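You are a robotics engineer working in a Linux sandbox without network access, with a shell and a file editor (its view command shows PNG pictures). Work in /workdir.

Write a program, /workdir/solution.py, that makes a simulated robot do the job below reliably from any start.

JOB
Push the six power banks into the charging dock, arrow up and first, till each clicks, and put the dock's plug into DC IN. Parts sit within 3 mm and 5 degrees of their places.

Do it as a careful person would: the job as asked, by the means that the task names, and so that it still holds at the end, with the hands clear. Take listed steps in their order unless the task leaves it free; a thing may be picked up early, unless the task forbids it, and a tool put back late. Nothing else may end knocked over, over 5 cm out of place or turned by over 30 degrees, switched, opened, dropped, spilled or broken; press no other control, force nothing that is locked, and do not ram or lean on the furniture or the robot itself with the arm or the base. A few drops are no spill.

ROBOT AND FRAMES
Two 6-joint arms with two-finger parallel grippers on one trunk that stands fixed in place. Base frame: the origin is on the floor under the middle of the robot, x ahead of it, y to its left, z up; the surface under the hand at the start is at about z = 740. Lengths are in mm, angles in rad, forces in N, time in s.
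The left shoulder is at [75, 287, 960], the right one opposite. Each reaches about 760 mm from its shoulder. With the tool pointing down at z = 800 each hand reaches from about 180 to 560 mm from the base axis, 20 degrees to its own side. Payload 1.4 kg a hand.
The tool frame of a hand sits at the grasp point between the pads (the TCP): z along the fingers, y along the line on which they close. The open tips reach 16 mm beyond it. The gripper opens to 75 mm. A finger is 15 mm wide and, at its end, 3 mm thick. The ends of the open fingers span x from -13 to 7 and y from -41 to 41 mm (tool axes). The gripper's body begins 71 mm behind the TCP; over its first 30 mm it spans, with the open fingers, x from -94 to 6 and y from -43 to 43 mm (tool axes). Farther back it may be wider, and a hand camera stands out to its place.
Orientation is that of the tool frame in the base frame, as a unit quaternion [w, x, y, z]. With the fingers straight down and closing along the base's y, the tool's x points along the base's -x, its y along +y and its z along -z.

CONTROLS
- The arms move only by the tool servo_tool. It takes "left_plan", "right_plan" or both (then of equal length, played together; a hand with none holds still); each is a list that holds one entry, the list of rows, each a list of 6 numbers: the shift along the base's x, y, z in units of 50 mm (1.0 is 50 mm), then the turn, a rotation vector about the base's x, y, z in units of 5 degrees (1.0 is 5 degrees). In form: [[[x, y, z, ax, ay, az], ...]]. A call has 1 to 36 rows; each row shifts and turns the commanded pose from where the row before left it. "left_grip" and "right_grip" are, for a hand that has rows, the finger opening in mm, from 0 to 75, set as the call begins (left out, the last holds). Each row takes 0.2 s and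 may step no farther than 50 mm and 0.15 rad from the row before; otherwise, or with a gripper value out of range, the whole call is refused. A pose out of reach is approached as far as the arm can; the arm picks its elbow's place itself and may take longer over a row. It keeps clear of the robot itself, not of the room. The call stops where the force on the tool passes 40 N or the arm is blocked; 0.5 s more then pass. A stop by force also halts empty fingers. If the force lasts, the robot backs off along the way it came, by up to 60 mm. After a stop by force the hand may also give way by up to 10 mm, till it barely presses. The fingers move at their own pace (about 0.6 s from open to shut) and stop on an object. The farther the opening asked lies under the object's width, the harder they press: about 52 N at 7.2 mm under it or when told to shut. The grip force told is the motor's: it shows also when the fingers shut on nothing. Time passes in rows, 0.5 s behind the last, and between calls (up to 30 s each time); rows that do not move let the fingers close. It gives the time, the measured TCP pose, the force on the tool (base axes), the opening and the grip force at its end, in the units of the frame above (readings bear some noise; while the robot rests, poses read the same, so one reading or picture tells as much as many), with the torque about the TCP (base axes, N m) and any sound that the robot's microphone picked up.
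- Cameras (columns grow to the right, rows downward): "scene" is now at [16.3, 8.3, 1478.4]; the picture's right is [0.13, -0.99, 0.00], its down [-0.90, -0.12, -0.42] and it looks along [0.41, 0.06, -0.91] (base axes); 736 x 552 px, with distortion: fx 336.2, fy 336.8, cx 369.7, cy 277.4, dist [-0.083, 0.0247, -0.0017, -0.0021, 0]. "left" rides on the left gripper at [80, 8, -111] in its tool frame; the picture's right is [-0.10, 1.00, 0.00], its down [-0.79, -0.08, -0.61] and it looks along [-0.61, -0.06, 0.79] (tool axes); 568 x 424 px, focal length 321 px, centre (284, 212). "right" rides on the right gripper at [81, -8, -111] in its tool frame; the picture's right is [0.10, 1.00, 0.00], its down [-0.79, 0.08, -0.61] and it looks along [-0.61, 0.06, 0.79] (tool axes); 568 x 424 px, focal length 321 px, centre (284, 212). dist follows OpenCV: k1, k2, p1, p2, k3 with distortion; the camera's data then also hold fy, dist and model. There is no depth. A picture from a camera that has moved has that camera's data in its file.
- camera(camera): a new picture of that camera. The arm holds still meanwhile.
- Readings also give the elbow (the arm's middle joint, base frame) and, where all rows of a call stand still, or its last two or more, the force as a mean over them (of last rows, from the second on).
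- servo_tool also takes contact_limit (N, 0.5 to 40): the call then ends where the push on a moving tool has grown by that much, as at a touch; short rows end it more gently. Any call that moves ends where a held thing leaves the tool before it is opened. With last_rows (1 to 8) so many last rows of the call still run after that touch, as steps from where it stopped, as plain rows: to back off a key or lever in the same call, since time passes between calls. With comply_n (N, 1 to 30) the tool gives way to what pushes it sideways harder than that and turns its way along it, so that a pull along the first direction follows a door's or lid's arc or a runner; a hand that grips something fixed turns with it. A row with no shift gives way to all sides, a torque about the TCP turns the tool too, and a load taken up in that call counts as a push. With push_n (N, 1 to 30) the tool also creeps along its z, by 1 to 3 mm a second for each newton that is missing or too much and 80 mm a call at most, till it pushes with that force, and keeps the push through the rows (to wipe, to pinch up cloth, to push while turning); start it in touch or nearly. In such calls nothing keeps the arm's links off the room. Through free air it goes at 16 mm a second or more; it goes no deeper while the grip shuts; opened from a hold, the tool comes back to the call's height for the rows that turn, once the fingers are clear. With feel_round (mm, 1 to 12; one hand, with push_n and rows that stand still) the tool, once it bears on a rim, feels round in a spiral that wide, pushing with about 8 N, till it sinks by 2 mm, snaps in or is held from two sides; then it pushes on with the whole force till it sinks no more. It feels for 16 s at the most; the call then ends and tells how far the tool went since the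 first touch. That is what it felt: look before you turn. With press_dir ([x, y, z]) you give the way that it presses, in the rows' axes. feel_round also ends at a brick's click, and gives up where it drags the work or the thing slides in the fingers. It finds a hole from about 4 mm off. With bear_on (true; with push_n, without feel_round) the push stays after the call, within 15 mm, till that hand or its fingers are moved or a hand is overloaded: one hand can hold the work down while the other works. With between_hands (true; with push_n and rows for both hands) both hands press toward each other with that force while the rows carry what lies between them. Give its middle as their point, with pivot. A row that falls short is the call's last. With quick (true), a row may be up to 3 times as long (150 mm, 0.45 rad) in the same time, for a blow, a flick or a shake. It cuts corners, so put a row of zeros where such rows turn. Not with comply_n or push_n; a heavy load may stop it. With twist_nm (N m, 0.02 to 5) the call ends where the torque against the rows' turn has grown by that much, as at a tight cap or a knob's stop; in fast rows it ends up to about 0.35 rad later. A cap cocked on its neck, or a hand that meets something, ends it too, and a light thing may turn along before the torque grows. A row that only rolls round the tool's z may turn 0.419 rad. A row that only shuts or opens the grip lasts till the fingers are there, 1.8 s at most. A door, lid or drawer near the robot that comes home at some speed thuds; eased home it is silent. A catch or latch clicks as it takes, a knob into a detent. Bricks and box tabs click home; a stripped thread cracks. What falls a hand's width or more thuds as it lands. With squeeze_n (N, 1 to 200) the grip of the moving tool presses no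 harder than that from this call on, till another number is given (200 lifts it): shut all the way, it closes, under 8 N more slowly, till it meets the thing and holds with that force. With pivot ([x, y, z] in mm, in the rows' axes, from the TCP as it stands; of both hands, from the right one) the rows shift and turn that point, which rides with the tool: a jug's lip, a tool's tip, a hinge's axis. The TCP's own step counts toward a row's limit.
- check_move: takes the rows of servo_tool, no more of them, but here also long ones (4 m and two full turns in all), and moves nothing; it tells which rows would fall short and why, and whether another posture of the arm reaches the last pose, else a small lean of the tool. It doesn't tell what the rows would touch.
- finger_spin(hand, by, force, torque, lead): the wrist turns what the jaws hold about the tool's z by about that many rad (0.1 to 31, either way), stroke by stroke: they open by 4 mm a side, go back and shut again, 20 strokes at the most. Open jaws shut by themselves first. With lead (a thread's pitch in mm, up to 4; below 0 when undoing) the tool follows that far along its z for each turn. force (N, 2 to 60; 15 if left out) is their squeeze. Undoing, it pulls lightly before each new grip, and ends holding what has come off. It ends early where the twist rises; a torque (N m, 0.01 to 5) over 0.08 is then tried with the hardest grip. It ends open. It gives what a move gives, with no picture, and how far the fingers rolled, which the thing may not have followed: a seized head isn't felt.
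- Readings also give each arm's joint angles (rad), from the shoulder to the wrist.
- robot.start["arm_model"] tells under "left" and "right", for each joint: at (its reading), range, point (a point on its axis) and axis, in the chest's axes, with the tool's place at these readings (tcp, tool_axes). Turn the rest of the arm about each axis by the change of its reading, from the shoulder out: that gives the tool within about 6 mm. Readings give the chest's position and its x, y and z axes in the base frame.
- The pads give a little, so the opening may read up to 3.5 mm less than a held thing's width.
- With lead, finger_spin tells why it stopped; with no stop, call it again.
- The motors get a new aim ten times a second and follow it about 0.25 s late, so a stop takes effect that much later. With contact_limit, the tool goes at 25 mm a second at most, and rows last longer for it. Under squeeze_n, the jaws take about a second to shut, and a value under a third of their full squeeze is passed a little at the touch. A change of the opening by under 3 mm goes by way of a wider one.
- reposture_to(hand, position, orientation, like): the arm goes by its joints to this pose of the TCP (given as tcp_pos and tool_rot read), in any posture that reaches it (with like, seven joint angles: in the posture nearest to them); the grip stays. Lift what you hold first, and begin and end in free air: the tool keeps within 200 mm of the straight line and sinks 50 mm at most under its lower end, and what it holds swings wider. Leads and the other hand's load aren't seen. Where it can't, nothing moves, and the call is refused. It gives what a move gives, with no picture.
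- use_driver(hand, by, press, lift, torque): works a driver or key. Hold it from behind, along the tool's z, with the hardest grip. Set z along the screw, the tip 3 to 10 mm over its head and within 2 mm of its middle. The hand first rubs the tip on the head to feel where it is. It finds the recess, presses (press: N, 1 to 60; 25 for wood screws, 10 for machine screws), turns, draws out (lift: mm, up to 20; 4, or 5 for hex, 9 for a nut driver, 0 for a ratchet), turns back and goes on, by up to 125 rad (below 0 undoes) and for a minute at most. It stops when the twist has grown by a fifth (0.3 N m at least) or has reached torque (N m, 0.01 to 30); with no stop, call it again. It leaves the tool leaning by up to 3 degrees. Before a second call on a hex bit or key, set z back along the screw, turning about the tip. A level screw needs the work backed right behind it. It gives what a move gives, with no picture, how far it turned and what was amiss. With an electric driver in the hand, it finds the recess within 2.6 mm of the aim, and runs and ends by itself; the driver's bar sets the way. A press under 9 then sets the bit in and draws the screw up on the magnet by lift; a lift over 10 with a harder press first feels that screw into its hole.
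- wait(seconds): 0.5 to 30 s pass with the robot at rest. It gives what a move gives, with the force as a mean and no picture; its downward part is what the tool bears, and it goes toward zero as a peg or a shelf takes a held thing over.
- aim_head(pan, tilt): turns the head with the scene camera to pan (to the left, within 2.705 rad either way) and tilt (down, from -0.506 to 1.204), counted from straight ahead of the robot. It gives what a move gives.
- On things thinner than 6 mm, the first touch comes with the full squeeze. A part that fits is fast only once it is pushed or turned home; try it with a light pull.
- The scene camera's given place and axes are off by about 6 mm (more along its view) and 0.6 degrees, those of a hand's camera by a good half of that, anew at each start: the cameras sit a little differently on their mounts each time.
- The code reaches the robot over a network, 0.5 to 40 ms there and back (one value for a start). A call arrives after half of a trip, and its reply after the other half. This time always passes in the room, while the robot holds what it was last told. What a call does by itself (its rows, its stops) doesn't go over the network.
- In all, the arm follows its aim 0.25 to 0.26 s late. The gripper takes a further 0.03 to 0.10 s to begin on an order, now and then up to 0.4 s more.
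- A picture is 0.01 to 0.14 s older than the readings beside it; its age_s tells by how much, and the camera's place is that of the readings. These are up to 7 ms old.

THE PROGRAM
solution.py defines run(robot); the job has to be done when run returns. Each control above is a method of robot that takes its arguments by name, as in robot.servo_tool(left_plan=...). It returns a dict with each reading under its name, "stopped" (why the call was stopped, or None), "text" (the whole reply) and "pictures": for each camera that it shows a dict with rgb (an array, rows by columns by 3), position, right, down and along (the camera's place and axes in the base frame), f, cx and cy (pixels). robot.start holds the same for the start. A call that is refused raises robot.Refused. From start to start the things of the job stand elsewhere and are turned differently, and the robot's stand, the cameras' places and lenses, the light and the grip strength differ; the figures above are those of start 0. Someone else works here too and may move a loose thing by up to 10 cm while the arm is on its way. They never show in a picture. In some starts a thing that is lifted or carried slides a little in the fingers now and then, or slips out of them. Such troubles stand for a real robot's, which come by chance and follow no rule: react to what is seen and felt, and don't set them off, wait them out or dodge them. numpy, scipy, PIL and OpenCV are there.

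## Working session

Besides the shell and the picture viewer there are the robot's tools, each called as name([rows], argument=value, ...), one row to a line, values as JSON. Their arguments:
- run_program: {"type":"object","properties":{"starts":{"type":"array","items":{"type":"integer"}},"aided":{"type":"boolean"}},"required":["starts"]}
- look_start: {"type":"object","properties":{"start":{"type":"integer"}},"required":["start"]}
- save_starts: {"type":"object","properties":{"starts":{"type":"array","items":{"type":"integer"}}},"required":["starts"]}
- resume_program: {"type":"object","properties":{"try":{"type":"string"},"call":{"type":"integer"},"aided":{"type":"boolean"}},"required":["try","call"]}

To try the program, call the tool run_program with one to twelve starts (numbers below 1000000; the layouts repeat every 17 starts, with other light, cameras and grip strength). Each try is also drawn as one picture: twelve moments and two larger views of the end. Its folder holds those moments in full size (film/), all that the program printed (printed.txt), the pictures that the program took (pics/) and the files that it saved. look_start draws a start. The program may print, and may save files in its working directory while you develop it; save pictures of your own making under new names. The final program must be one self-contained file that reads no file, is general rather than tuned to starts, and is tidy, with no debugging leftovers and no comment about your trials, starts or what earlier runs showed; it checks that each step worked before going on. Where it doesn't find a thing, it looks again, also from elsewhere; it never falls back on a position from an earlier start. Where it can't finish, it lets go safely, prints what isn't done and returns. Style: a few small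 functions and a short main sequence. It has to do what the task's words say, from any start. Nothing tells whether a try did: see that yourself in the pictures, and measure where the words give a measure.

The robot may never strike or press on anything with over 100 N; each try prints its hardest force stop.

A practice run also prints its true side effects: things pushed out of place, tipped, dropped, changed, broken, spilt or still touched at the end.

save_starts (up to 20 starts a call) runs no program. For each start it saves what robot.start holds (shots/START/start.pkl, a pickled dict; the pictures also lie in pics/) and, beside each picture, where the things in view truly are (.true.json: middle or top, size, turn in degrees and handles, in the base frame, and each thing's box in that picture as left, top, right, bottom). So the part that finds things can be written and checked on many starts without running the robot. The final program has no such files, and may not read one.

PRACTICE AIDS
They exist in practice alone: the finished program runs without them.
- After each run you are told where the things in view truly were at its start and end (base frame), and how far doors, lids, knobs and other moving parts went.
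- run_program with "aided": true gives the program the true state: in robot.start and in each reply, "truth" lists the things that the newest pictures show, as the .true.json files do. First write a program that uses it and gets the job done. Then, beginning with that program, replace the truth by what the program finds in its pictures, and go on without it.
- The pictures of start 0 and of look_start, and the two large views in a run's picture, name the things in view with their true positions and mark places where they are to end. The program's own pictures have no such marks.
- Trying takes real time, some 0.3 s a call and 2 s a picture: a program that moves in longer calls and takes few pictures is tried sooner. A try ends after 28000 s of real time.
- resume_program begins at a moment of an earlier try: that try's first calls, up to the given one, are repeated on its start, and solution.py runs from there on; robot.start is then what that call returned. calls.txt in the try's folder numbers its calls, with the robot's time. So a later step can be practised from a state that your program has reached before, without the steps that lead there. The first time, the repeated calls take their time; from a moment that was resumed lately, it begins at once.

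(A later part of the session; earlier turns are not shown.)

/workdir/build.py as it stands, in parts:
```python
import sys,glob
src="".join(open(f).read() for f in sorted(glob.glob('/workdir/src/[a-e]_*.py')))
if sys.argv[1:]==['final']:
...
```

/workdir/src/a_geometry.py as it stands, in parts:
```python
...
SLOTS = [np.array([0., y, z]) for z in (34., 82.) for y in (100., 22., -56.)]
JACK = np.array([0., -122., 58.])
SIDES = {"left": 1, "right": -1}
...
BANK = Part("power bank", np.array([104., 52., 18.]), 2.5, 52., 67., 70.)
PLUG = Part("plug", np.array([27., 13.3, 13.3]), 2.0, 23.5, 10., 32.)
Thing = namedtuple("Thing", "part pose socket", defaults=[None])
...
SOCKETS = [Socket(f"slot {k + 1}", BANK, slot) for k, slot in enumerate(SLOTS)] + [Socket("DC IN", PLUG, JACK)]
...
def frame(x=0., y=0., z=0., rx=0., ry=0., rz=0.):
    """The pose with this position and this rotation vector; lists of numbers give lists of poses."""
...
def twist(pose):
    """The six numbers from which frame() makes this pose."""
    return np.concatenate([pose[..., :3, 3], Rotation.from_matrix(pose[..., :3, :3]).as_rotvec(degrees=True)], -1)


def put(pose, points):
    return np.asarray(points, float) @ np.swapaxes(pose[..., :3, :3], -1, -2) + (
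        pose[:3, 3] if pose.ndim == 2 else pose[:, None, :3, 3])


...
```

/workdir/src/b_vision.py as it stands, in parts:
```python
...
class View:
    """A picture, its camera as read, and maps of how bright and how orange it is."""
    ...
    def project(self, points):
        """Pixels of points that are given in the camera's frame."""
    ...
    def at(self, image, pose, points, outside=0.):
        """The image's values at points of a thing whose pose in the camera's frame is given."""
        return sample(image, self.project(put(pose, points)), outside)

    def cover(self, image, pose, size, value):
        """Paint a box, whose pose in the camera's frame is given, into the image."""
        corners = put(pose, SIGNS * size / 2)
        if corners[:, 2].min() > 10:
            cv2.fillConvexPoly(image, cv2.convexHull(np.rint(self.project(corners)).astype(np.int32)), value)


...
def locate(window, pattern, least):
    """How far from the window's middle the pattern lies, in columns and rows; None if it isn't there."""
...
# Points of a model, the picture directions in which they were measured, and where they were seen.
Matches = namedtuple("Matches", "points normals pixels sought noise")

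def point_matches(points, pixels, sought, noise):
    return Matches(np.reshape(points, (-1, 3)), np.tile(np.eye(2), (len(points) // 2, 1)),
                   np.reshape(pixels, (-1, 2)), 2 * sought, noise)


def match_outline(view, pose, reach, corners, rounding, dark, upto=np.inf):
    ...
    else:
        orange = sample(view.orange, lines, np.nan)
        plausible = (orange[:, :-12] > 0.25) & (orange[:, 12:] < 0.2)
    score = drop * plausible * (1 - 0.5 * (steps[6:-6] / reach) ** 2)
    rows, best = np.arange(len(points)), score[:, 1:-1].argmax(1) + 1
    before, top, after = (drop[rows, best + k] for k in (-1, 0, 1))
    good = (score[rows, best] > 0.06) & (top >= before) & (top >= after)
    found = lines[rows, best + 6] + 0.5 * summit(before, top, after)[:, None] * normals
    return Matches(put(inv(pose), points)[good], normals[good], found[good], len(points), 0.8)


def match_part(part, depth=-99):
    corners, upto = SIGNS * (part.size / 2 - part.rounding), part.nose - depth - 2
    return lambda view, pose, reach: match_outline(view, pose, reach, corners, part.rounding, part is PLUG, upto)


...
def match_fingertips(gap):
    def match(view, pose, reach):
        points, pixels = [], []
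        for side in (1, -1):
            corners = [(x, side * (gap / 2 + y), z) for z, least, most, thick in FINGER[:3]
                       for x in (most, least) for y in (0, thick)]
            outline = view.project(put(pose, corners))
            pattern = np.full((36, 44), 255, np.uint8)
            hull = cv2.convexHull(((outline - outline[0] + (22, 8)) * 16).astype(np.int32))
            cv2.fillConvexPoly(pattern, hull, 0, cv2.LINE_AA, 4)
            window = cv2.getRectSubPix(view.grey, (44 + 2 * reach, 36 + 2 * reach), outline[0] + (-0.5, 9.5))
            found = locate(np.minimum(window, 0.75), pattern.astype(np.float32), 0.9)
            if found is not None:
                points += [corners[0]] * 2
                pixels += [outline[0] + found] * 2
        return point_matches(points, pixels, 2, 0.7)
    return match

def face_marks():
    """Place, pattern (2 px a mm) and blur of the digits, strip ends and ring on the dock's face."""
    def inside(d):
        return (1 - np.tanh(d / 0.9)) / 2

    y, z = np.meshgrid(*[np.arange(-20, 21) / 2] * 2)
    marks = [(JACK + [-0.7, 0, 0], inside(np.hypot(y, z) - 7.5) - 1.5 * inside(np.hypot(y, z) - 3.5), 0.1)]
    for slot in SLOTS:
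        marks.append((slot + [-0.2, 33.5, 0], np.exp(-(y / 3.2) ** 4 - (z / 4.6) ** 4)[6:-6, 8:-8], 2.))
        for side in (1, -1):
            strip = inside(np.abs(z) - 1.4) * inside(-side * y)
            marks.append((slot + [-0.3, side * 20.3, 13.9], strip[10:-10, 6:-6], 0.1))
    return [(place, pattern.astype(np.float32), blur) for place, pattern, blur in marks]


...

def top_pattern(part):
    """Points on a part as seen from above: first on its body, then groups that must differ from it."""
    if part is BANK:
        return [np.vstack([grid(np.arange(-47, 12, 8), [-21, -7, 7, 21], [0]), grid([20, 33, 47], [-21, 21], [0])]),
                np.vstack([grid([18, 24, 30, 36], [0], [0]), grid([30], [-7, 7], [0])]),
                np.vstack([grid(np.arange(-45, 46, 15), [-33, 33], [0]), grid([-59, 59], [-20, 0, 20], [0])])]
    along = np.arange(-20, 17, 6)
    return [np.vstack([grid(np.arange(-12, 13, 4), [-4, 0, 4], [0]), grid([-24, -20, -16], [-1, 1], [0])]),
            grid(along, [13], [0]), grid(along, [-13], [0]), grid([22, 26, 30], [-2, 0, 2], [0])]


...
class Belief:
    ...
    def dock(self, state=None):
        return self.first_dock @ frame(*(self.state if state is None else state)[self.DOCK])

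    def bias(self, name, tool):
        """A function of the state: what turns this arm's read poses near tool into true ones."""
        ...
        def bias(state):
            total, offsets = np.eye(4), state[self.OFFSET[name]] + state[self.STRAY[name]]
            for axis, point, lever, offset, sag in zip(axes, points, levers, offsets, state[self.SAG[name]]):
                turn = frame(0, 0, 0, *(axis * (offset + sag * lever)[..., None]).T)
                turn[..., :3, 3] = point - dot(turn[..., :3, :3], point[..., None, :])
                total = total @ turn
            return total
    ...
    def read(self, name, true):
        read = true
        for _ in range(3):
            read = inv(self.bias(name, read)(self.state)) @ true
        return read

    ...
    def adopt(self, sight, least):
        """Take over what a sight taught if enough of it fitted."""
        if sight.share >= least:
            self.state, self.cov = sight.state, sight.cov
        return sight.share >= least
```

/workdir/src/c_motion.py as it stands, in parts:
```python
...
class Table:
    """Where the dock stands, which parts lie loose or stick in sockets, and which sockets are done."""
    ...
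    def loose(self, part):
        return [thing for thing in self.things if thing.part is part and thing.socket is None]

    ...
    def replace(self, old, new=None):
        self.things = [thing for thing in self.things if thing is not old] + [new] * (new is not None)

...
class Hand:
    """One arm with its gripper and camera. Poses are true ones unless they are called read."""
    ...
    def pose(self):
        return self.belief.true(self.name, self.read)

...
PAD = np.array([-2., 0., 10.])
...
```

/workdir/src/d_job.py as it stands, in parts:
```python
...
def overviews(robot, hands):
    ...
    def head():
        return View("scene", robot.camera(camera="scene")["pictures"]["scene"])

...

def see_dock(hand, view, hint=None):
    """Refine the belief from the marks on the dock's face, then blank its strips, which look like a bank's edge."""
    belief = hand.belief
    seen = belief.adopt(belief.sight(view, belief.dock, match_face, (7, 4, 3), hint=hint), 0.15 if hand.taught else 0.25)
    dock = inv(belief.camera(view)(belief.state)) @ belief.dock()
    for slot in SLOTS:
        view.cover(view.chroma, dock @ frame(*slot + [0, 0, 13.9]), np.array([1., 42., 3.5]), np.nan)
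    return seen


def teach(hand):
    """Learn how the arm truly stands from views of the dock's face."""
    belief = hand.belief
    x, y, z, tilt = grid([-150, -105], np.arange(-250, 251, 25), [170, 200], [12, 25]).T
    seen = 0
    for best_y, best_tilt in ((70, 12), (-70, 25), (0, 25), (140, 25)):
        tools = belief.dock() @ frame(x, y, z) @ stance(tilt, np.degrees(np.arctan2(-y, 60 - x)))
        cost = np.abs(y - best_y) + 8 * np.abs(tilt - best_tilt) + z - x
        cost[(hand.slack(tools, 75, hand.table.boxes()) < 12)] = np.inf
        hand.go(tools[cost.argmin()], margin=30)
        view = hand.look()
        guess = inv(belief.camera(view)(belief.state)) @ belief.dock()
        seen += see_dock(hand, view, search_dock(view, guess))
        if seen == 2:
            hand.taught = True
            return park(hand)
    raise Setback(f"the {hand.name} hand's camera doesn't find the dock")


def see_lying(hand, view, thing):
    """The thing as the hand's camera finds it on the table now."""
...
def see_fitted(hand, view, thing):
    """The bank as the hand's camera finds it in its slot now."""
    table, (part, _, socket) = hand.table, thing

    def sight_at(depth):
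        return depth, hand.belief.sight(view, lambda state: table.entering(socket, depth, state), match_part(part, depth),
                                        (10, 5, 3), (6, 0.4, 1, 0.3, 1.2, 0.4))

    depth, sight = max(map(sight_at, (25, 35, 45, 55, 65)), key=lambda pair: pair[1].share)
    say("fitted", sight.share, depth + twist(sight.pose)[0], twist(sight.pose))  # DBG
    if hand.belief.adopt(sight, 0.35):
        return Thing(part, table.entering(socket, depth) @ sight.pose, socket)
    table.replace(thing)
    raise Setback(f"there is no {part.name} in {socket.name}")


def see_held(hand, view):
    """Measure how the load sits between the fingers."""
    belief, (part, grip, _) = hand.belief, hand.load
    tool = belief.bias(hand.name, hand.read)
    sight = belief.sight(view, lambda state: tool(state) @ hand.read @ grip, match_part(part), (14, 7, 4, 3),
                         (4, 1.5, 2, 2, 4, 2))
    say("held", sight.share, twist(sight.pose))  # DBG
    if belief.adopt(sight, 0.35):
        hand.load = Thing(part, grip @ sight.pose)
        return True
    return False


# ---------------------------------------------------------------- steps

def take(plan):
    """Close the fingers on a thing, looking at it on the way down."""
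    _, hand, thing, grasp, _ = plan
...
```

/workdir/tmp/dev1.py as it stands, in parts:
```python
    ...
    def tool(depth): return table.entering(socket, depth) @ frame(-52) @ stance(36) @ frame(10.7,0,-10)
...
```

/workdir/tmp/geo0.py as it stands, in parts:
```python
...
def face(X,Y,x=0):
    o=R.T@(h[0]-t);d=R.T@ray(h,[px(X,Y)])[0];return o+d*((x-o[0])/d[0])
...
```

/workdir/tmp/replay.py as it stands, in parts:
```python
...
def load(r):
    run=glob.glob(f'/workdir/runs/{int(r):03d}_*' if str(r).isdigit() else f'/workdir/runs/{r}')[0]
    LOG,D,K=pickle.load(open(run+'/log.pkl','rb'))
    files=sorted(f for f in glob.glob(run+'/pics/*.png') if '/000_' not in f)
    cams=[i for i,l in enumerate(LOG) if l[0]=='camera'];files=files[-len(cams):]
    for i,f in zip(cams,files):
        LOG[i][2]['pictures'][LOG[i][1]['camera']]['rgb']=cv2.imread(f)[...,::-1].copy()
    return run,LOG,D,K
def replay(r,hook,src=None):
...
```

View /workdir/tmp/a.png

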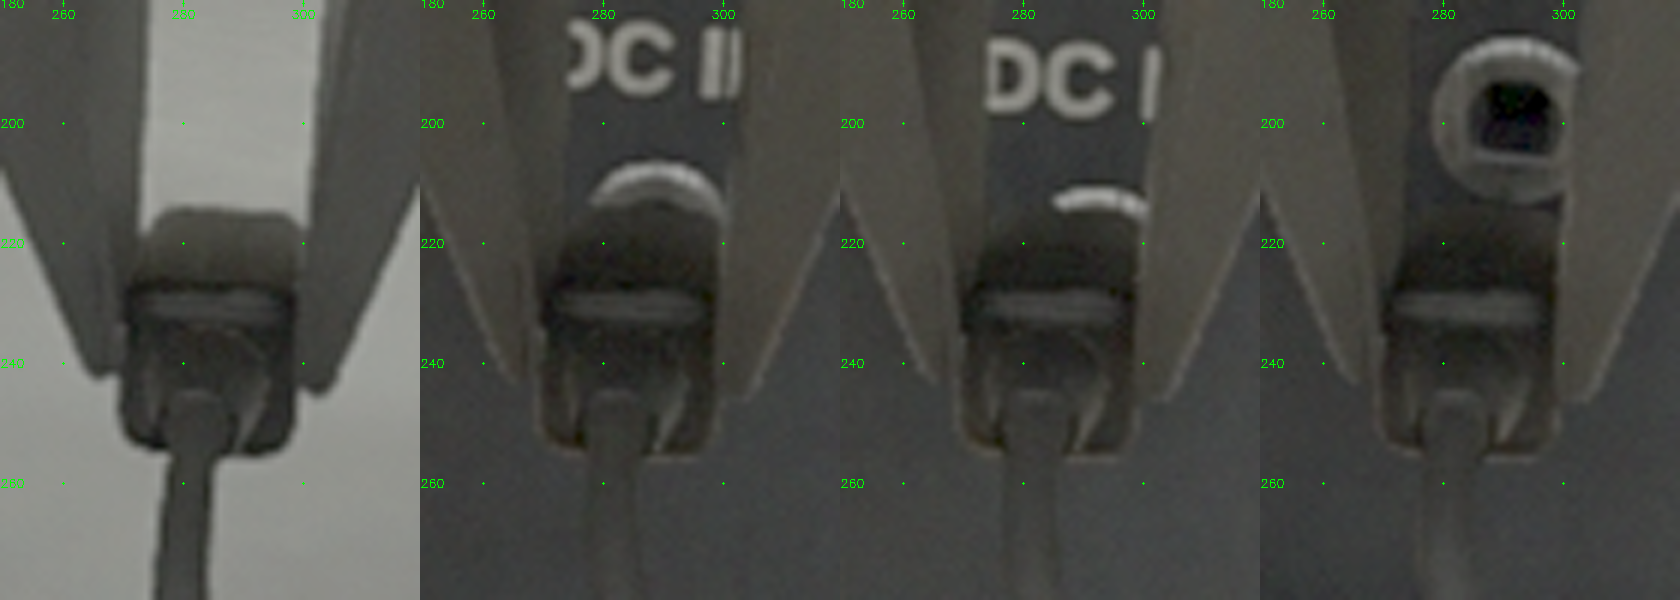

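```bash
cd /workdir && cat > tmp/cap.py <<'E'
# python tmp/cap.py RUN... -> RUN/cap.pkl : state before each picture
import sys;sys.path.insert(0,'/workdir/tmp');from replay import *
for r in sys.argv[1:]:
    run,LOG,D,K=load(r);C={}
    def hook(n,name,g,l):
        if name=='camera':
            cam=LOG[n][1]['camera'];t=l['table'];b=t.belief
            H={h.name:dict(read=h.read,gap=h.gap,taught=h.taught,load=h.load and (h.load.part.name,h.load.pose)) for h in l['hands']}
            C[n]=dict(cam=cam,pic=LOG[n][2]['pictures'][cam],state=b.state.copy(),cov=b.cov.copy(),first=b.first_dock,hands=H,
                things=[(x.part.name,x.pose,x.socket and x.socket.name) for x in t.things],socket=l.get('socket') and l['socket'].name)
    replay(r,hook);pickle.dump(C,open(run+'/cap.pkl','wb'));print(run,len(C))
E
cat > tmp/off.py <<'E'
import sys,glob,pickle,time
exec("".join(open(f).read() for f in sorted(glob.glob('/workdir/src/[a-e]_*.py'))))
np.set_printoptions(precision=1,suppress=True,linewidth=200)
DEBUG=[];SAY=[]
def say(*a): SAY.append(a)
PARTS={p.name:p for p in (BANK,PLUG)};SOCK={s.name:s for s in SOCKETS}
class R: start={f'{n}_{k}':v for n in SIDES for k,v in dict(tool_rot=[0,0,1,0],tcp_pos=[200,0,1000],finger_gap=75).items()}
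def caps(r): return pickle.load(open(glob.glob(f'/workdir/runs/{r}*')[0]+'/cap.pkl','rb'))
def setup(c):
    t=Table();b=t.belief;b.state,b.cov,b.first_dock=c['state'].copy(),c['cov'].copy(),c['first']
    t.things=[Thing(PARTS[p],T,SOCK.get(s)) for p,T,s in c['things']];h=None
    if c['cam']!='scene':
        h=Hand(R,c['cam'],t);d=c['hands'][c['cam']];h.read,h.gap,h.taught=d['read'],d['gap'],d['taught']
        h.load=d['load'] and Thing(PARTS[d['load'][0]],d['load'][1])
    DEBUG.clear();SAY.clear()
    return t,h,View(c['cam'],c['pic'],h and h.read)
def draw(c,label,sc=1):
    im=cv2.resize((255*(c['pic']['rgb'][...,::-1]/255.)**.65).astype(np.uint8),None,fx=sc,fy=sc,interpolation=cv2.INTER_CUBIC)
    for d in DEBUG:
        for p,e in zip(d['m'].pixels,d['error']): cv2.circle(im,tuple(((p+.5)*sc).astype(int)),1+(sc>1.4),(0,255,0) if abs(e)<1 else (0,0,255),-1)
    if c['cam']!='scene': im=np.ascontiguousarray(im[::-1,::-1])
    cv2.putText(im,str(label),(5,20),0,.6,(0,255,0),2);return im
def mont(ims,nc):
    while len(ims)%nc: ims.append(ims[0]*0)
    cv2.imwrite('/workdir/tmp/a.png',np.vstack([np.hstack(ims[i:i+nc]) for i in range(0,len(ims),nc)]))
E
(python tmp/cap.py 012_start6 & python tmp/cap.py 012_start13; wait)
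python - <<'E'
s=open('/workdir/src/b_vision.py').read()
i=s.index('    y, z = np.meshgrid(*[np.arange(-20, 21) / 2] * 2)');j=s.index('    return [(place, pattern.astype')
s=s[:i]+'''    right, down = np.meshgrid(*[np.arange(-20, 21) / 2] * 2)
    ring = inside(np.hypot(right, down) - 7.5) - 1.5 * inside(np.hypot(right, down) - 3.5)
    cap = inside(np.hypot(right, down + -7.5) - 7.5)
    marks = [(JACK + [-0.7, 0, 0], ring[2:-2, 6:-6], 0.1), (JACK + [-0.7, 0, 7.5], cap[13:-13, 9:-9], 0.1)]
    for slot in SLOTS:
        marks.append((slot + [-0.2, 33.5, 0], np.exp(-(right / 3.2) ** 4 - (down / 4.6) ** 4)[6:-6, 8:-8], 2.))
        for side in (1, -1):
            strip = inside(np.abs(down - 1) - 1.4) * inside(-side * right)
            marks.append((slot + [-0.3, side * 20.3, 14.9], strip[12:-12, 6:-6], 0.1))
'''.replace('down + -7.5','down - 7.5')+s[j:]
open('/workdir/src/b_vision.py','w').write(s)
s=open('/workdir/src/d_job.py').read()
i=s.index('def see_dock');j=s.index('def teach')
s=s[:i]+'''def see_dock(hand, view, hint=None):
    """Refine the belief from the marks on the dock's face."""
    sight = hand.belief.sight(view, hand.belief.dock, match_face, (7, 4, 3), hint=hint)
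    return hand.belief.adopt(sight, 0.09 if hand.taught else 0.25)


def blank_orange(hand, view, without=None):
    """Blank the dock's strips and the banks on the table or in slots, whose edges would mislead."""
    table, camera = hand.table, inv(hand.belief.camera(view)(hand.belief.state))
    for slot in SLOTS:
        view.cover(view.chroma, camera @ hand.belief.dock() @ frame(*slot + [0, 0, 13.9]), np.array([1, 42, 3.5]), np.nan)
    for thing in table.things:
        if thing.part is BANK and thing is not without:
            hidden = BANK.depth * (thing.socket is not None)
            view.cover(view.chroma, camera @ thing.pose @ frame(-hidden / 2), BANK.size + (6 - hidden, 3, 3), np.nan)


'''+s[j:]
s=s.replace('''    tool = belief.bias(hand.name, hand.read)
    sight = belief.sight(view, lambda state: tool(state) @ hand.read @ grip''','''    tool = belief.bias(hand.name, hand.read)
    blank_orange(hand, view)
    sight = belief.sight(view, lambda state: tool(state) @ hand.read @ grip''')
s=s.replace('''    table, (part, _, socket) = hand.table, thing
''','''    table, (part, _, socket) = hand.table, thing
    blank_orange(hand, view, without=thing)
''')
open('/workdir/src/d_job.py','w').write(s)
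E
cat > tmp/t17.py <<'E'
exec(open('/workdir/tmp/off.py').read())
for r in sys.argv[1:]:
    C=caps(r);ref=None;ims=[]
    for n,c in C.items():
        if c['cam']=='scene' or not c['hands'][c['cam']]['load']: ref=None;continue
        t,h,v=setup(c)
        if ref is not None: h.load=ref
        ok=see_dock(h,v);d=DEBUG[-1] if DEBUG else None
        marks=0 if d is None else int((abs(d['error'])<1).sum()/2);jump=d and d['jump'][:3]
        see_held(h,v)
        if ref is None: ref=h.load
        print(n,c['socket'][-1],'marks',marks,jump,'held %.2f'%SAY[-1][1],twist(inv(ref.pose@frame(ref.part.nose))@h.load.pose@frame(ref.part.nose)))
        if n in (92,96,137,141,206,208,234,238,240): ims.append(draw(c,n))
    if ims: mont(ims,3)
E
python tmp/t17.py 012_start6
```

```text
slot 1: the power bank is no longer where it was
['DC IN', 'slot 1', 'slot 2', 'slot 3', 'slot 4', 'slot 5', 'slot 6']
/workdir/runs/012_start13 57
slot 5: the power bank doesn't go into slot 5
['DC IN', 'slot 1', 'slot 2', 'slot 3', 'slot 4', 'slot 5', 'slot 6']
/workdir/runs/012_start6 78
25 1 marks 2 [-3.6  4.2 -2.1] held 0.68 [ 0.  0. -0. -0. -0.  0.]
27 1 marks 13 [-1.8  0.6  0.8] held 0.59 [-0.9  0.   0.5  0.3 -0.1 -0.1]
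29 1 marks 12 [ 0.1  0.8 -0.2] held 0.53 [-0.9  0.1  0.6 -0.2  0.  -0.1]
46 2 marks 2 [ 0.6 -1.1  0.4] held 0.69 [ 0.  0. -0. -0. -0. -0.]
48 2 marks 10 [-0.2 -0.3  0.1] held 0.66 [ 0.3  0.   0.   0.1 -0.2  0.1]
50 2 marks 11 [ 0.1  0.3 -0.3] held 0.70 [ 0.3 -0.  -0.4  0.  -0.1  0.1]
67 3 marks 5 [0.8 1.2 0.7] held 0.38 [ 0.  0.  0. -0.  0.  0.]
69 3 marks 7 [-0.2 -0.8 -1.6] held 0.69 [ 0.4  0.2  1.   0.1 -1.1 -0.2]
71 3 marks 10 [-0.1 -0.4 -0.1] held 0.79 [ 0.6  0.4  1.4  0.1 -1.2 -0.1]
88 4 marks 8 [ 0.   0.4 -0.2] held 0.55 [ 0.  0.  0. -0. -0.  0.]
90 4 marks 11 [ 0.4 -1.   0.1] held 0.63 [ 0.1 -0.4 -0.   0.1 -0.3 -0.2]
92 4 marks 12 [0.8 1.3 0.3] held 0.62 [ 0.2 -0.2  0.2  0.  -0.4 -0.2]
94 4 marks 13 [-0.3  0.  -0.1] held 0.44 [-0.3 -0.4  0.3  0.2 -0.3 -0.2]
96 4 marks 11 [0.1 0.1 0.1] held 0.53 [ 0.4 -0.5  0.2 -0.  -0.3 -0.3]
101 4 marks 9 [-0.3 -1.9  0.4] held 0.43 [ 0.6 -0.4  1.  -0.  -0.9 -0.3]
103 4 marks 12 [ 1.3  2.2 -0.5] held 0.38 [ 0.3 -0.4  1.   0.2 -0.9 -0.3]
105 4 marks 12 [-0.  -0.4  0.2] held 0.49 [ 0.1 -0.3  0.7 -0.2 -0.7 -0.2]
107 4 marks 11 [ 0.1  0.5 -0.1] held 0.49 [ 0.2 -0.5  0.7 -0.2 -0.8 -0.3]
112 4 marks 12 [-1.1 -1.9  0.3] held 0.50 [-0.3 -0.4  6.1 -0.1 -4.2 -0.5]
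114 4 marks 11 [ 0.8  1.7 -0.4] held 0.40 [-0.9 -0.6  5.8 -0.4 -3.9 -0.4]
116 4 marks 12 [0.3 0.3 0.1] held 0.51 [-0.3 -0.3  6.2 -0.3 -4.  -0.3]
133 5 marks 0 None held 0.78 [ 0.  0. -0. -0. -0.  0.]
135 5 marks 6 [ 0.3 -1.3  0.2] held 0.41 [-0.5 -0.1  0.3  0.2 -0.4  0. ]
137 5 marks 7 [0.4 1.  0.3] held 0.62 [-0.3 -0.3  0.5 -0.  -0.4 -0. ]
139 5 marks 7 [-0.1  0.5 -0.1] held 0.38 [-0.6 -0.1  0.   0.1 -0.3  0.1]
141 5 marks 9 [0.5 0.7 0.3] held 0.43 [ 3.5 -0.8  3.6  0.2 -3.4 -0.5]
146 5 marks 8 [-0.6 -1.9  0.7] held 0.40 [ 3.9 -2.3  6.9 -0.1 -5.5 -1.7]
148 5 marks 8 [ 0.3  1.9 -0.4] held 0.43 [-1.4  3.8  5.8  1.4 -3.6  2.2]
150 5 marks 9 [ 0.2 -0.  -0. ] held 0.41 [ 4.  -2.3  7.2  0.4 -6.  -1.6]
155 5 marks 8 [-0.5 -2.1  0.9] held 0.54 [-0.3 -0.3  0.1  0.1 -0.2  0.1]
157 5 marks 8 [ 0.2  2.1 -0.2] held 0.48 [-1.9 -0.3  0.3  0.4 -0.5  0.2]
159 5 marks 8 [ 0.2 -0.1  0.3] held 0.47 [ 0.3  3.4  7.9  1.3 -5.2  2.1]
165 5 marks 6 [-0.3 -1.7  0.6] held 0.75 [ 0.1 -0.4 -0.4  0.1  0.2  0.1]
181 5 marks 6 [ 0.5 -1.1  1.1] held 0.66 [-0.  0. -0.  0.  0. -0.]
183 5 marks 8 [0.6 0.  0.3] held 0.63 [ 2.5 -0.7  2.7 -0.3 -3.  -0.7]
185 5 marks 8 [0.1 0.2 0.2] held 0.51 [-1.2 -0.1  0.3 -0.4 -0.6  0.1]
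187 5 marks 8 [ 0.6 -0.1  0.1] held 0.53 [ 0.1 -0.3  0.1 -0.  -0.2 -0.1]
204 6 marks 2 [0.1 0.1 1.2] held 0.76 [ 0.  0. -0. -0. -0.  0.]
206 6 marks 7 [ 0.3 -1.2 -0.4] held 0.76 [-0.7 -0.1  0.7  0.  -0.2 -0.1]
208 6 marks 7 [ 0.1 -1.2 -0.4] held 0.54 [-0.5 -0.1  0.3  0.3 -0.1 -0.1]
213 6 marks 7 [-1.1  1.3  0.5] held 0.63 [-1.7  0.1  0.7  0.2 -0.7 -0.1]
215 6 marks 7 [ 0.1 -1.4 -0.7] held 0.53 [-0.8 -0.   0.8  0.3 -0.2 -0.1]
232 N marks 0 None held 0.74 [ 0. -0.  0.  0.  0. -0.]
234 N marks 7 [-2.4 -0.2 -2.1] held 0.52 [ 2.   0.8  0.8 -0.5 -2.9  0.9]
236 N marks 5 [-2.  -2.3 -2.1] held 0.61 [ 2.6  0.3 -1.3 -0.4 -0.1  0.1]
238 N marks 6 [-1.3 -2.2 -2.4] held 0.57 [ 2.1  0.3 -3.3 -0.4 11.7  0.1]
240 N marks 5 [ 1.4 -3.1 -1.6] held 0.62 [ 2.4  0.4 -1.9 -0.3  9.4  0. ]
242 N marks 5 [ 4.8 -1.9  0.8] held 0.50 [ 2.7 -0.1 -2.2 -0.3 10.1 -1.4]
```

```bash
cd /workdir && cat > tmp/t18.py <<'E'
exec(open('/workdir/tmp/off.py').read())
C=caps(sys.argv[1]);ims=[]
for a in sys.argv[2:]:
    n0,n=map(int,a.split(':'));t,h,v=setup(C[n0]);see_dock(h,v);see_held(h,v);ref=h.load
    t,h,v=setup(C[n]);h.load=ref;see_dock(h,v);see_held(h,v);ims.append(draw(C[n],n,3)[400:850,600:1100]);print(n,SAY[-1])
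mont(ims,3)
E
python tmp/t18.py 012_start6 88:88 88:112 133:141 133:148 133:159 181:183
```

```text
88 ('held', np.float64(0.5652173913043478), array([-0.2,  0. ,  0.2,  0.2,  0. ,  0.1]))
112 ('held', np.float64(0.5), array([-0.2,  0. ,  2.3, -0.1, -4.2, -0.5]))
141 ('held', np.float64(0.4264705882352941), array([ 3.6, -0.3,  0.6,  0.2, -3.4, -0.5]))
148 ('held', np.float64(0.4264705882352941), array([-1.2,  1.8,  2.5,  1.4, -3.6,  2.2]))
159 ('held', np.float64(0.47058823529411764), array([ 0.6,  1.5,  3.1,  1.3, -5.2,  2.1]))
183 ('held', np.float64(0.6323529411764706), array([ 2.6, -0.1,  0. , -0.3, -3. , -0.7]))
```

View /workdir/tmp/a.png

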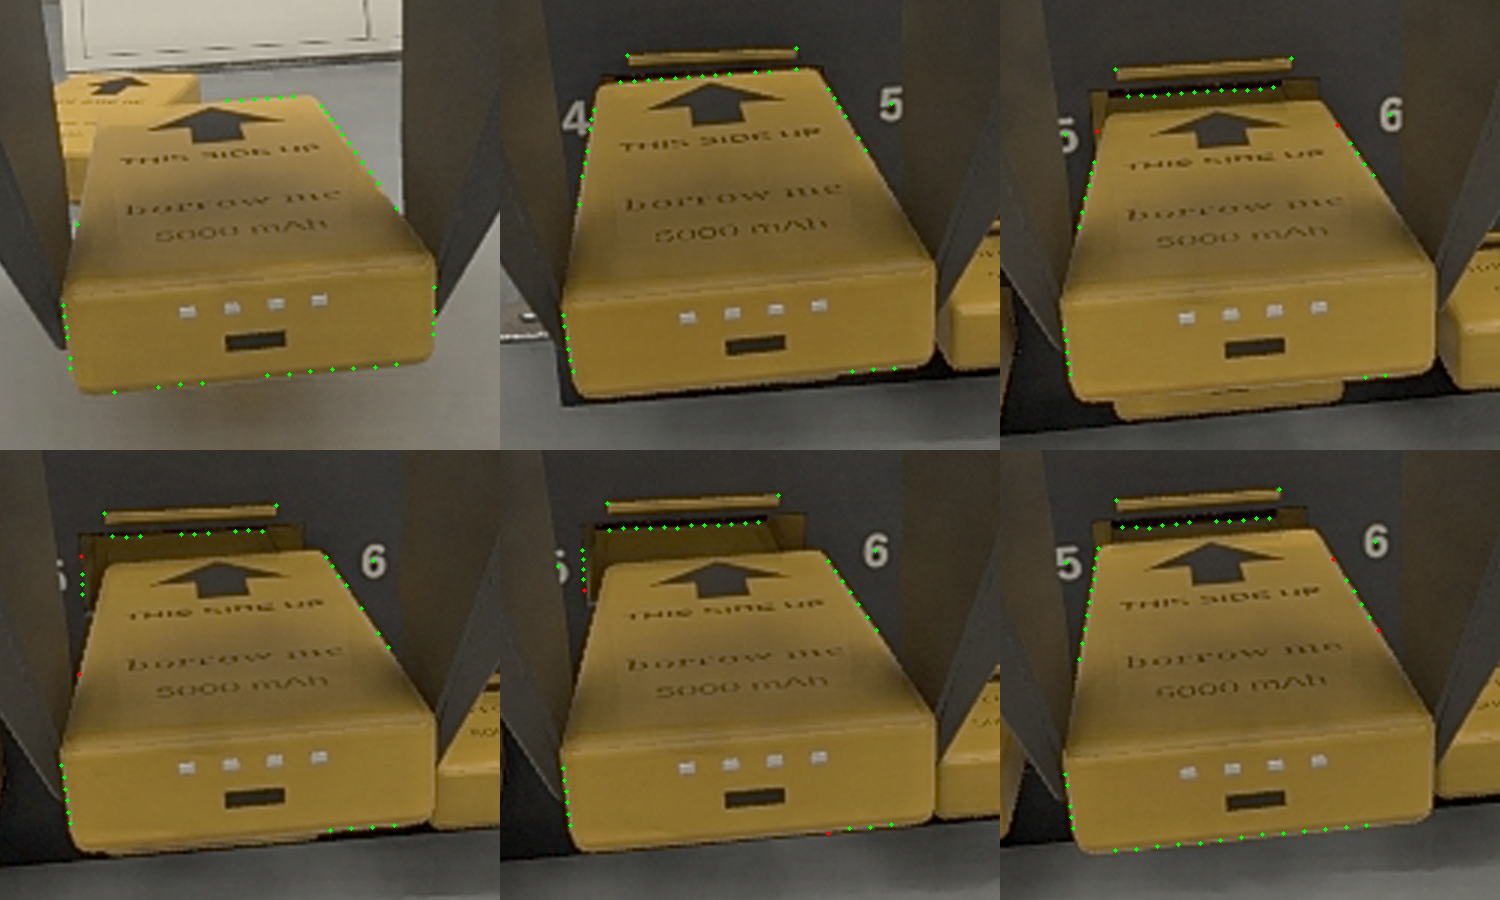

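```bash
cd /workdir && cat > tmp/t19.py <<'E'
exec(open('/workdir/tmp/off.py').read())
C=caps('012_start6');ims=[]
for n in (18,81,126,174,197):
    t,h,v=setup(C[n]);th=min(t.loose(BANK),key=lambda x:norm((x.pose-h.pose())[:2,3]));see_lying(h,v,th);P=DEBUG[-1]['seen']
    y,x=np.meshgrid(-np.arange(-140,141)/5,np.arange(275,-1,-1)/5);top=v.at(v.grey,P,np.stack([x,y,9+0*x],-1))
    y,z=np.meshgrid(-np.arange(-140,141)/5,-np.arange(-50,51)/5);rear=v.at(v.grey,P,np.stack([-52+0*y,y,z],-1))
    ims.append(np.vstack([top,rear]))
m=np.mean(ims,0);np.save('tmp/m.npy',m)
im=cv2.cvtColor((np.clip(np.hstack(ims[:3]+[m]),0,1.2)*210).astype(np.uint8),cv2.COLOR_GRAY2BGR);im[:276:25,15::25]=(0,255,0);im[276::25,15::25]=(0,255,0)
cv2.imwrite('tmp/a.png',cv2.resize(im,None,fx=1.5,fy=1.5))
top=m[:276];bg=np.median(top[30:200,30:60]);d=top<(bg+top[100,140])/2
for r in range(15,200,10):
    c=np.flatnonzero(d[r,40:240])+40
    if len(c): print('x',55-r/5,'y',(140-c.min())/5,(140-c.max())/5,end=' | ')
rear=m[276:];bg=np.median(rear[40:70,40:60]);d=rear[45:85,100:180]<(bg+rear[45:85,100:180].min())/2;r,c=np.nonzero(d);print('\nport z',(50-45-r.min())/5,(50-45-r.max())/5,'y',(40-c.min())/5,(40-c.max())/5)
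E
python tmp/t19.py
```

```text
x 44.0 y 0.6 -0.8 | x 42.0 y 2.2 -2.4 | x 40.0 y 3.8 -4.0 | x 38.0 y 5.6 -5.6 | x 36.0 y 7.2 -7.4 | x 34.0 y 9.0 -9.0 | x 32.0 y 10.6 -10.6 | x 30.0 y 12.4 -12.2 | x 28.0 y 14.0 -13.8 | x 26.0 y 5.2 -5.2 | x 24.0 y 5.2 -5.2 | x 22.0 y 5.2 -5.2 | x 20.0 y 5.2 -5.2 | x 18.0 y 5.2 -5.2 | x 16.0 y 5.2 -5.2 | 
port z -1.0 -3.4 y 4.0 -4.2
```

View /workdir/tmp/a.png

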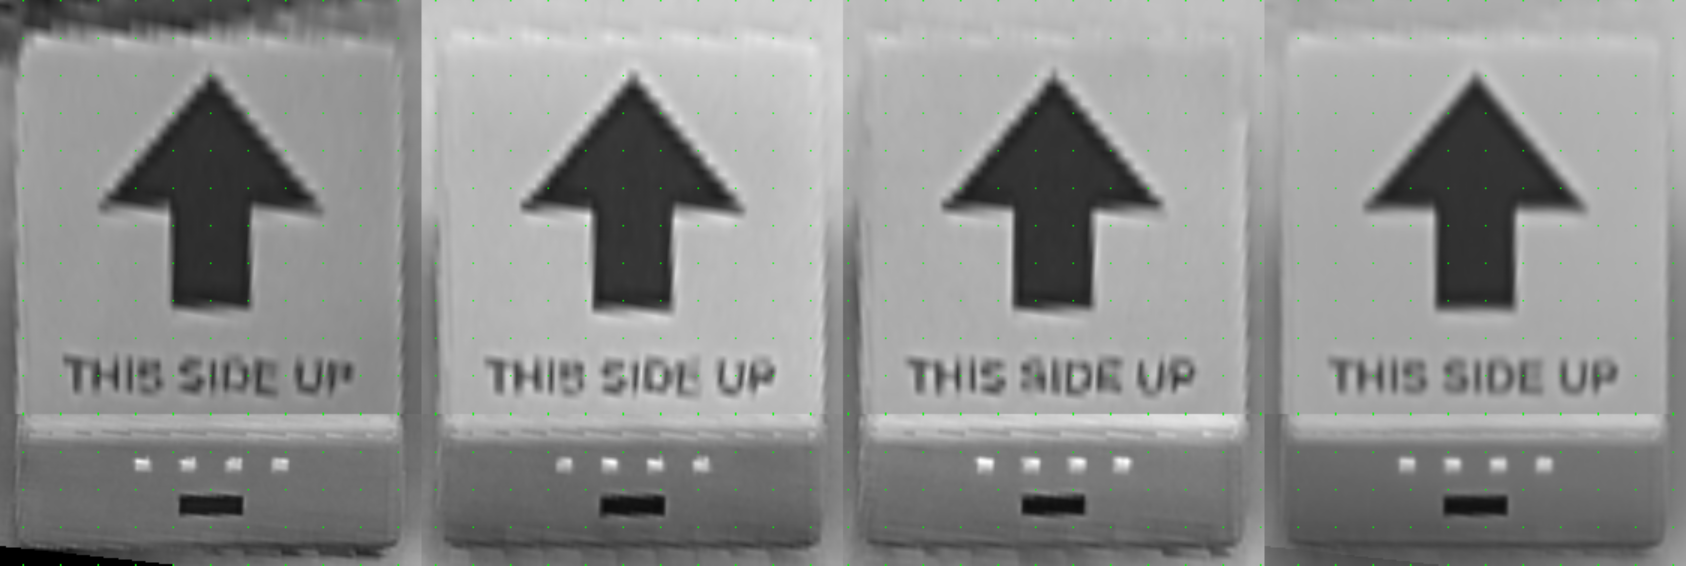

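```bash
cd /workdir && python - <<'E'
s=open('/workdir/src/b_vision.py').read()
s=s.replace('''    return Matches(np.reshape(points, (-1, 3)), np.tile(np.eye(2), (len(points) // 2, 1)),
                   np.reshape(pixels, (-1, 2)), 2 * sought, noise)''','''    return Matches(np.repeat(np.reshape(points, (-1, 3)), 2, 0), np.tile(np.eye(2), (len(points), 1)),
                   np.repeat(np.reshape(pixels, (-1, 2)), 2, 0), np.full(2 * len(points), noise), 2 * sought)''')
s=s.replace('"points normals pixels sought noise"','"points normals pixels noise sought"')
s=s.replace("found[good], len(points), 0.8)","found[good], np.full(good.sum(), 0.8), len(points))")
s=s.replace('''                points += [corners[0]] * 2
                pixels += [outline[0] + found] * 2
''','''                points.append(corners[0])
                pixels.append(outline[0] + found)
''')
i=s.index('def face_marks');j=s.index('def top_pattern')
s=s[:i]+'''# A printed mark: its middle, the step on the thing for a step down its pattern (2 px a step), and a blur.
Mark = namedtuple("Mark", "place down pattern blur")


def mark(place, width, height, shade, down=(0, 0, -1), blur=0.1):
    steps = np.meshgrid(np.arange(-width, width + 1) / 2, np.arange(-height, height + 1) / 2)
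    return Mark(np.array(place), np.array(down), shade(*steps).astype(np.float32), blur)


def inside(d, soft=0.9):
    return (1 - np.tanh(d / soft)) / 2


def arrow_shade(right, down):
    head = inside(np.abs(right) - 0.83 * (15 + 2.5 * down), 1.5) * inside(down - 1.2, 0.6)
    stem = inside(np.abs(right) - 5.2) * inside(np.abs(down - 2.5) - 4, 0.6)
    return -np.maximum(head, stem)


FACE_MARKS = [mark(JACK - [0.7, 0, 0], 14, 18, lambda r, d: inside(np.hypot(r, d) - 7.5) - 1.5 * inside(np.hypot(r, d) - 3.5)),
              mark(JACK + [-0.7, 0, 7.5], 11, 7, lambda r, d: inside(np.hypot(r, d - 7.5) - 7.5))]
FACE_MARKS += [mark(slot + [-0.2, 33.5, 0], 12, 14, lambda r, d: np.exp(-(r / 3.2) ** 4 - (d / 4.6) ** 4), blur=2.)
               for slot in SLOTS]
FACE_MARKS += [mark(slot + [-0.3, end * 20.3, 14.9], 14, 8, lambda r, d: inside(np.abs(d - 1) - 1.4) * inside(-end * r))
               for slot in SLOTS for end in (1, -1)]
BANK_MARKS = [mark([30, 0, 9], 36, 14, arrow_shade, down=(-2.5, 0, 0)),
              mark([-52, 0, -2.2], 14, 6, lambda r, d: -inside(np.abs(r) - 4.1, 0.5) * inside(np.abs(d) - 1.3, 0.5))]


def match_marks(view, pose, reach, marks):
    """Find marks within reach steps of where pose puts them."""
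    points, pixels, slack = [], [], int(2 * reach)
    for place, down, pattern, blur in marks:
        rows, columns = np.array(pattern.shape) // 2 + slack
        axes = np.array([(0, -1, 0), down]) / 2
        steps = np.stack(np.meshgrid(np.arange(-columns, columns + 1), np.arange(-rows, rows + 1)), -1)
        patch = view.at(view.grey, pose, place + steps @ axes, -1)
        found = locate(cv2.GaussianBlur(patch, (0, 0), blur), pattern, 0.75)
        if found is not None:
            points.append(place)
            pixels.append(view.project(put(pose, place + found @ axes)))
    return point_matches(points, pixels, len(marks), 0.3)


def match_face(view, pose, reach):
    return match_marks(view, pose, reach, FACE_MARKS)


def match_close(part, depth=-99):
    """For a part close to the camera: a bank's marks lead the way to its outline."""
    def match(view, pose, reach):
        outline = match_part(part, depth)(view, pose, reach)
        if part is PLUG:
            return outline
        marks = match_marks(view, pose, reach, BANK_MARKS)
        if reach > 4 and len(marks.points) == marks.sought:
            return marks
        return Matches(*map(np.concatenate, zip(outline[:-1], marks[:-1])), outline.sought + marks.sought)
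    return match


'''+s[j:]
open('/workdir/src/b_vision.py','w').write(s)
s=open('/workdir/src/d_job.py').read()
s=s.replace('''dock() @ frame(*slot + [0, 0, 13.9]), np.array([1, 42, 3.5]), np.nan)''','''dock() @ frame(*slot + [0, 0, 2]), np.array([1, 60, 28]), np.nan)''')
s=s.replace("the dock's strips and the banks on the table or in slots","the slots with their strips, and the other banks")
i=s.index('def see_held');j=s.index('# ---------------------------------------------------------------- steps')
s=s[:i]+'''def see_held(hand, view):
    """Measure how the load sits between the fingers, where it may have slid or swung."""
    belief, (part, last, _) = hand.belief, hand.load
    tool = belief.bias(hand.name, hand.read)
    blank_orange(hand, view)
    for swing in (0, 8, -8, 16, -16, 26, -26, 40, -40):
        grip = frame(*PAD, ry=swing) @ frame(*-PAD) @ last
        sight = belief.sight(view, lambda state: tool(state) @ hand.read @ grip, match_close(part), (12, 6, 3, 3),
                             (4, 1.5, 2, 2, 4, 2))
        say("held", sight.share, swing, twist(sight.pose))  # DBG
        if belief.adopt(sight, 0.3):
            hand.load = Thing(part, grip @ sight.pose)
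            return True
    return False


'''+s[j:]
s=s.replace("match_part(part, depth),\n                                        (10, 5, 3)","match_close(part, depth),\n                                        (10, 5, 3)")
open('/workdir/src/d_job.py','w').write(s)
E
python tmp/t17.py 012_start6 | grep -v " N "
```

```text
25 1 marks 2 [-3.6  4.2 -2.1] held 0.71 [-0.  0.  0.  0.  0.  0.]
27 1 marks 13 [-1.8  0.6  0.8] held 0.50 [-1.   0.2  0.5 -0.  -0.1  0.1]
29 1 marks 12 [ 0.1  0.8 -0.2] held 0.48 [-1.   0.2  0.7 -0.2 -0.   0. ]
46 2 marks 2 [ 0.6 -1.1  0.4] held 0.62 [ 0. -0. -0.  0. -0.  0.]
48 2 marks 10 [-0.2 -0.3  0.1] held 0.48 [ 0.1 -0.2 -0.1 -0.3 -0.2 -0. ]
50 2 marks 11 [ 0.1  0.3 -0.3] held 0.57 [ 0.  -0.2 -0.4 -0.4 -0.  -0. ]
67 3 marks 5 [0.8 1.2 0.7] held 0.45 [-0. -0. -0. -0. -0.  0.]
69 3 marks 7 [-0.2 -0.8 -1.6] held 0.62 [-0.   0.1 -0.2 -1.1 -0.  -0.2]
71 3 marks 10 [-0.1 -0.4 -0.1] held 0.58 [ 0.4  0.2 -0.  -1.3 -0.1 -0.2]
88 4 marks 8 [ 0.   0.4 -0.2] held 0.64 [0. 0. 0. 0. 0. 0.]
90 4 marks 11 [ 0.4 -1.   0.1] held 0.32 [-0.3 -0.2 -0.9  0.4  0.2 -0.1]
92 4 marks 12 [0.8 1.3 0.3] held 0.34 [-0.4 -0.1  0.1  0.5  0.1 -0.1]
94 4 marks 13 [-0.3  0.  -0.1] held 0.30 [-0.7 -0.4  0.1  0.8  0.1 -0.1]
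96 4 marks 11 [0.1 0.1 0.1] held 0.00 [0. 0. 0. 0. 0. 0.]
101 4 marks 9 [-0.3 -1.9  0.4] held 0.32 [ 0.1 -0.3  0.3  0.4 -0.4 -0.2]
103 4 marks 12 [ 1.3  2.2 -0.5] held 0.34 [-0.2 -0.3  0.7  0.6 -0.5 -0.2]
105 4 marks 12 [-0.  -0.4  0.2] held 0.08 [0. 0. 0. 0. 0. 0.]
107 4 marks 11 [ 0.1  0.5 -0.1] held 0.30 [-0.4 -0.4  0.7  0.4 -0.4 -0.1]
112 4 marks 12 [-1.1 -1.9  0.3] held 0.32 [-0.9 -0.2  5.9  0.5 -3.7 -0.3]
114 4 marks 11 [ 0.8  1.7 -0.4] held 0.35 [-0.8 -0.6  5.9  0.2 -3.7 -0.4]
116 4 marks 12 [0.3 0.3 0.1] held 0.31 [-0.7 -0.2  5.9 -0.  -3.8 -0.2]
133 5 marks 0 None held 0.81 [ 0.  0.  0. -0.  0. -0.]
135 5 marks 6 [ 0.3 -1.3  0.2] held 0.32 [-0.8 -0.1 -0.   0.5  0.1  0.1]
137 5 marks 7 [0.4 1.  0.3] held 0.30 [-1.  -0.2  0.3  0.8  0.1  0.1]
139 5 marks 7 [-0.1  0.5 -0.1] held 0.30 [ -7.2   0.4  36.7   0.8 -21.    0.5]
141 5 marks 9 [0.5 0.7 0.3] held 0.32 [-0.3 -0.3  0.5  0.8 -0.1  0. ]
146 5 marks 8 [-0.6 -1.9  0.7] held 0.33 [-0.6 -0.3  0.3  0.6  0.1 -0.1]
148 5 marks 8 [ 0.3  1.9 -0.4] held 0.40 [-0.9  0.3 -0.3  0.8  0.1  0.1]
150 5 marks 9 [ 0.2 -0.  -0. ] held 0.40 [-0.7 -0.2  0.1  0.7 -0.1  0. ]
155 5 marks 8 [-0.5 -2.1  0.9] held 0.52 [-0.7 -0.3 -0.1  0.   0.   0. ]
157 5 marks 8 [ 0.2  2.1 -0.2] held 0.36 [-0.8 -0.5  0.1  0.3  0.  -0. ]
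159 5 marks 8 [ 0.2 -0.1  0.3] held 0.40 [-0.7 -0.3  0.1  0.7  0.1 -0. ]
165 5 marks 6 [-0.3 -1.7  0.6] held 0.81 [-0.1 -0.4 -0.3  0.1  0.2 -0. ]
181 5 marks 6 [ 0.5 -1.1  1.1] held 0.75 [ 0.  0. -0.  0. -0. -0.]
183 5 marks 8 [0.6 0.  0.3] held 0.51 [-0.7 -0.1 -0.1 -0.1 -0.   0. ]
185 5 marks 8 [0.1 0.2 0.2] held 0.31 [-0.6 -0.2 -0.1  0.5  0.2  0. ]
187 5 marks 8 [ 0.6 -0.1  0.1] held 0.33 [-0.3 -0.3  0.2  0.7  0.  -0. ]
204 6 marks 2 [0.1 0.1 1.2] held 0.75 [-0.  0. -0. -0.  0.  0.]
206 6 marks 7 [ 0.3 -1.2 -0.4] held 0.56 [-0.6 -0.1  0.4  0.   0.  -0.1]
208 6 marks 7 [ 0.1 -1.2 -0.4] held 0.31 [-0.3 -0.   0.1 -0.6  0.1 -0.1]
213 6 marks 7 [-1.1  1.3  0.5] held 0.38 [-0.8  0.   0.1 -0.2  0.3 -0.1]
215 6 marks 7 [ 0.1 -1.4 -0.7] held 0.35 [-0.7  0.   0.6 -0.4  0.1 -0.1]
```

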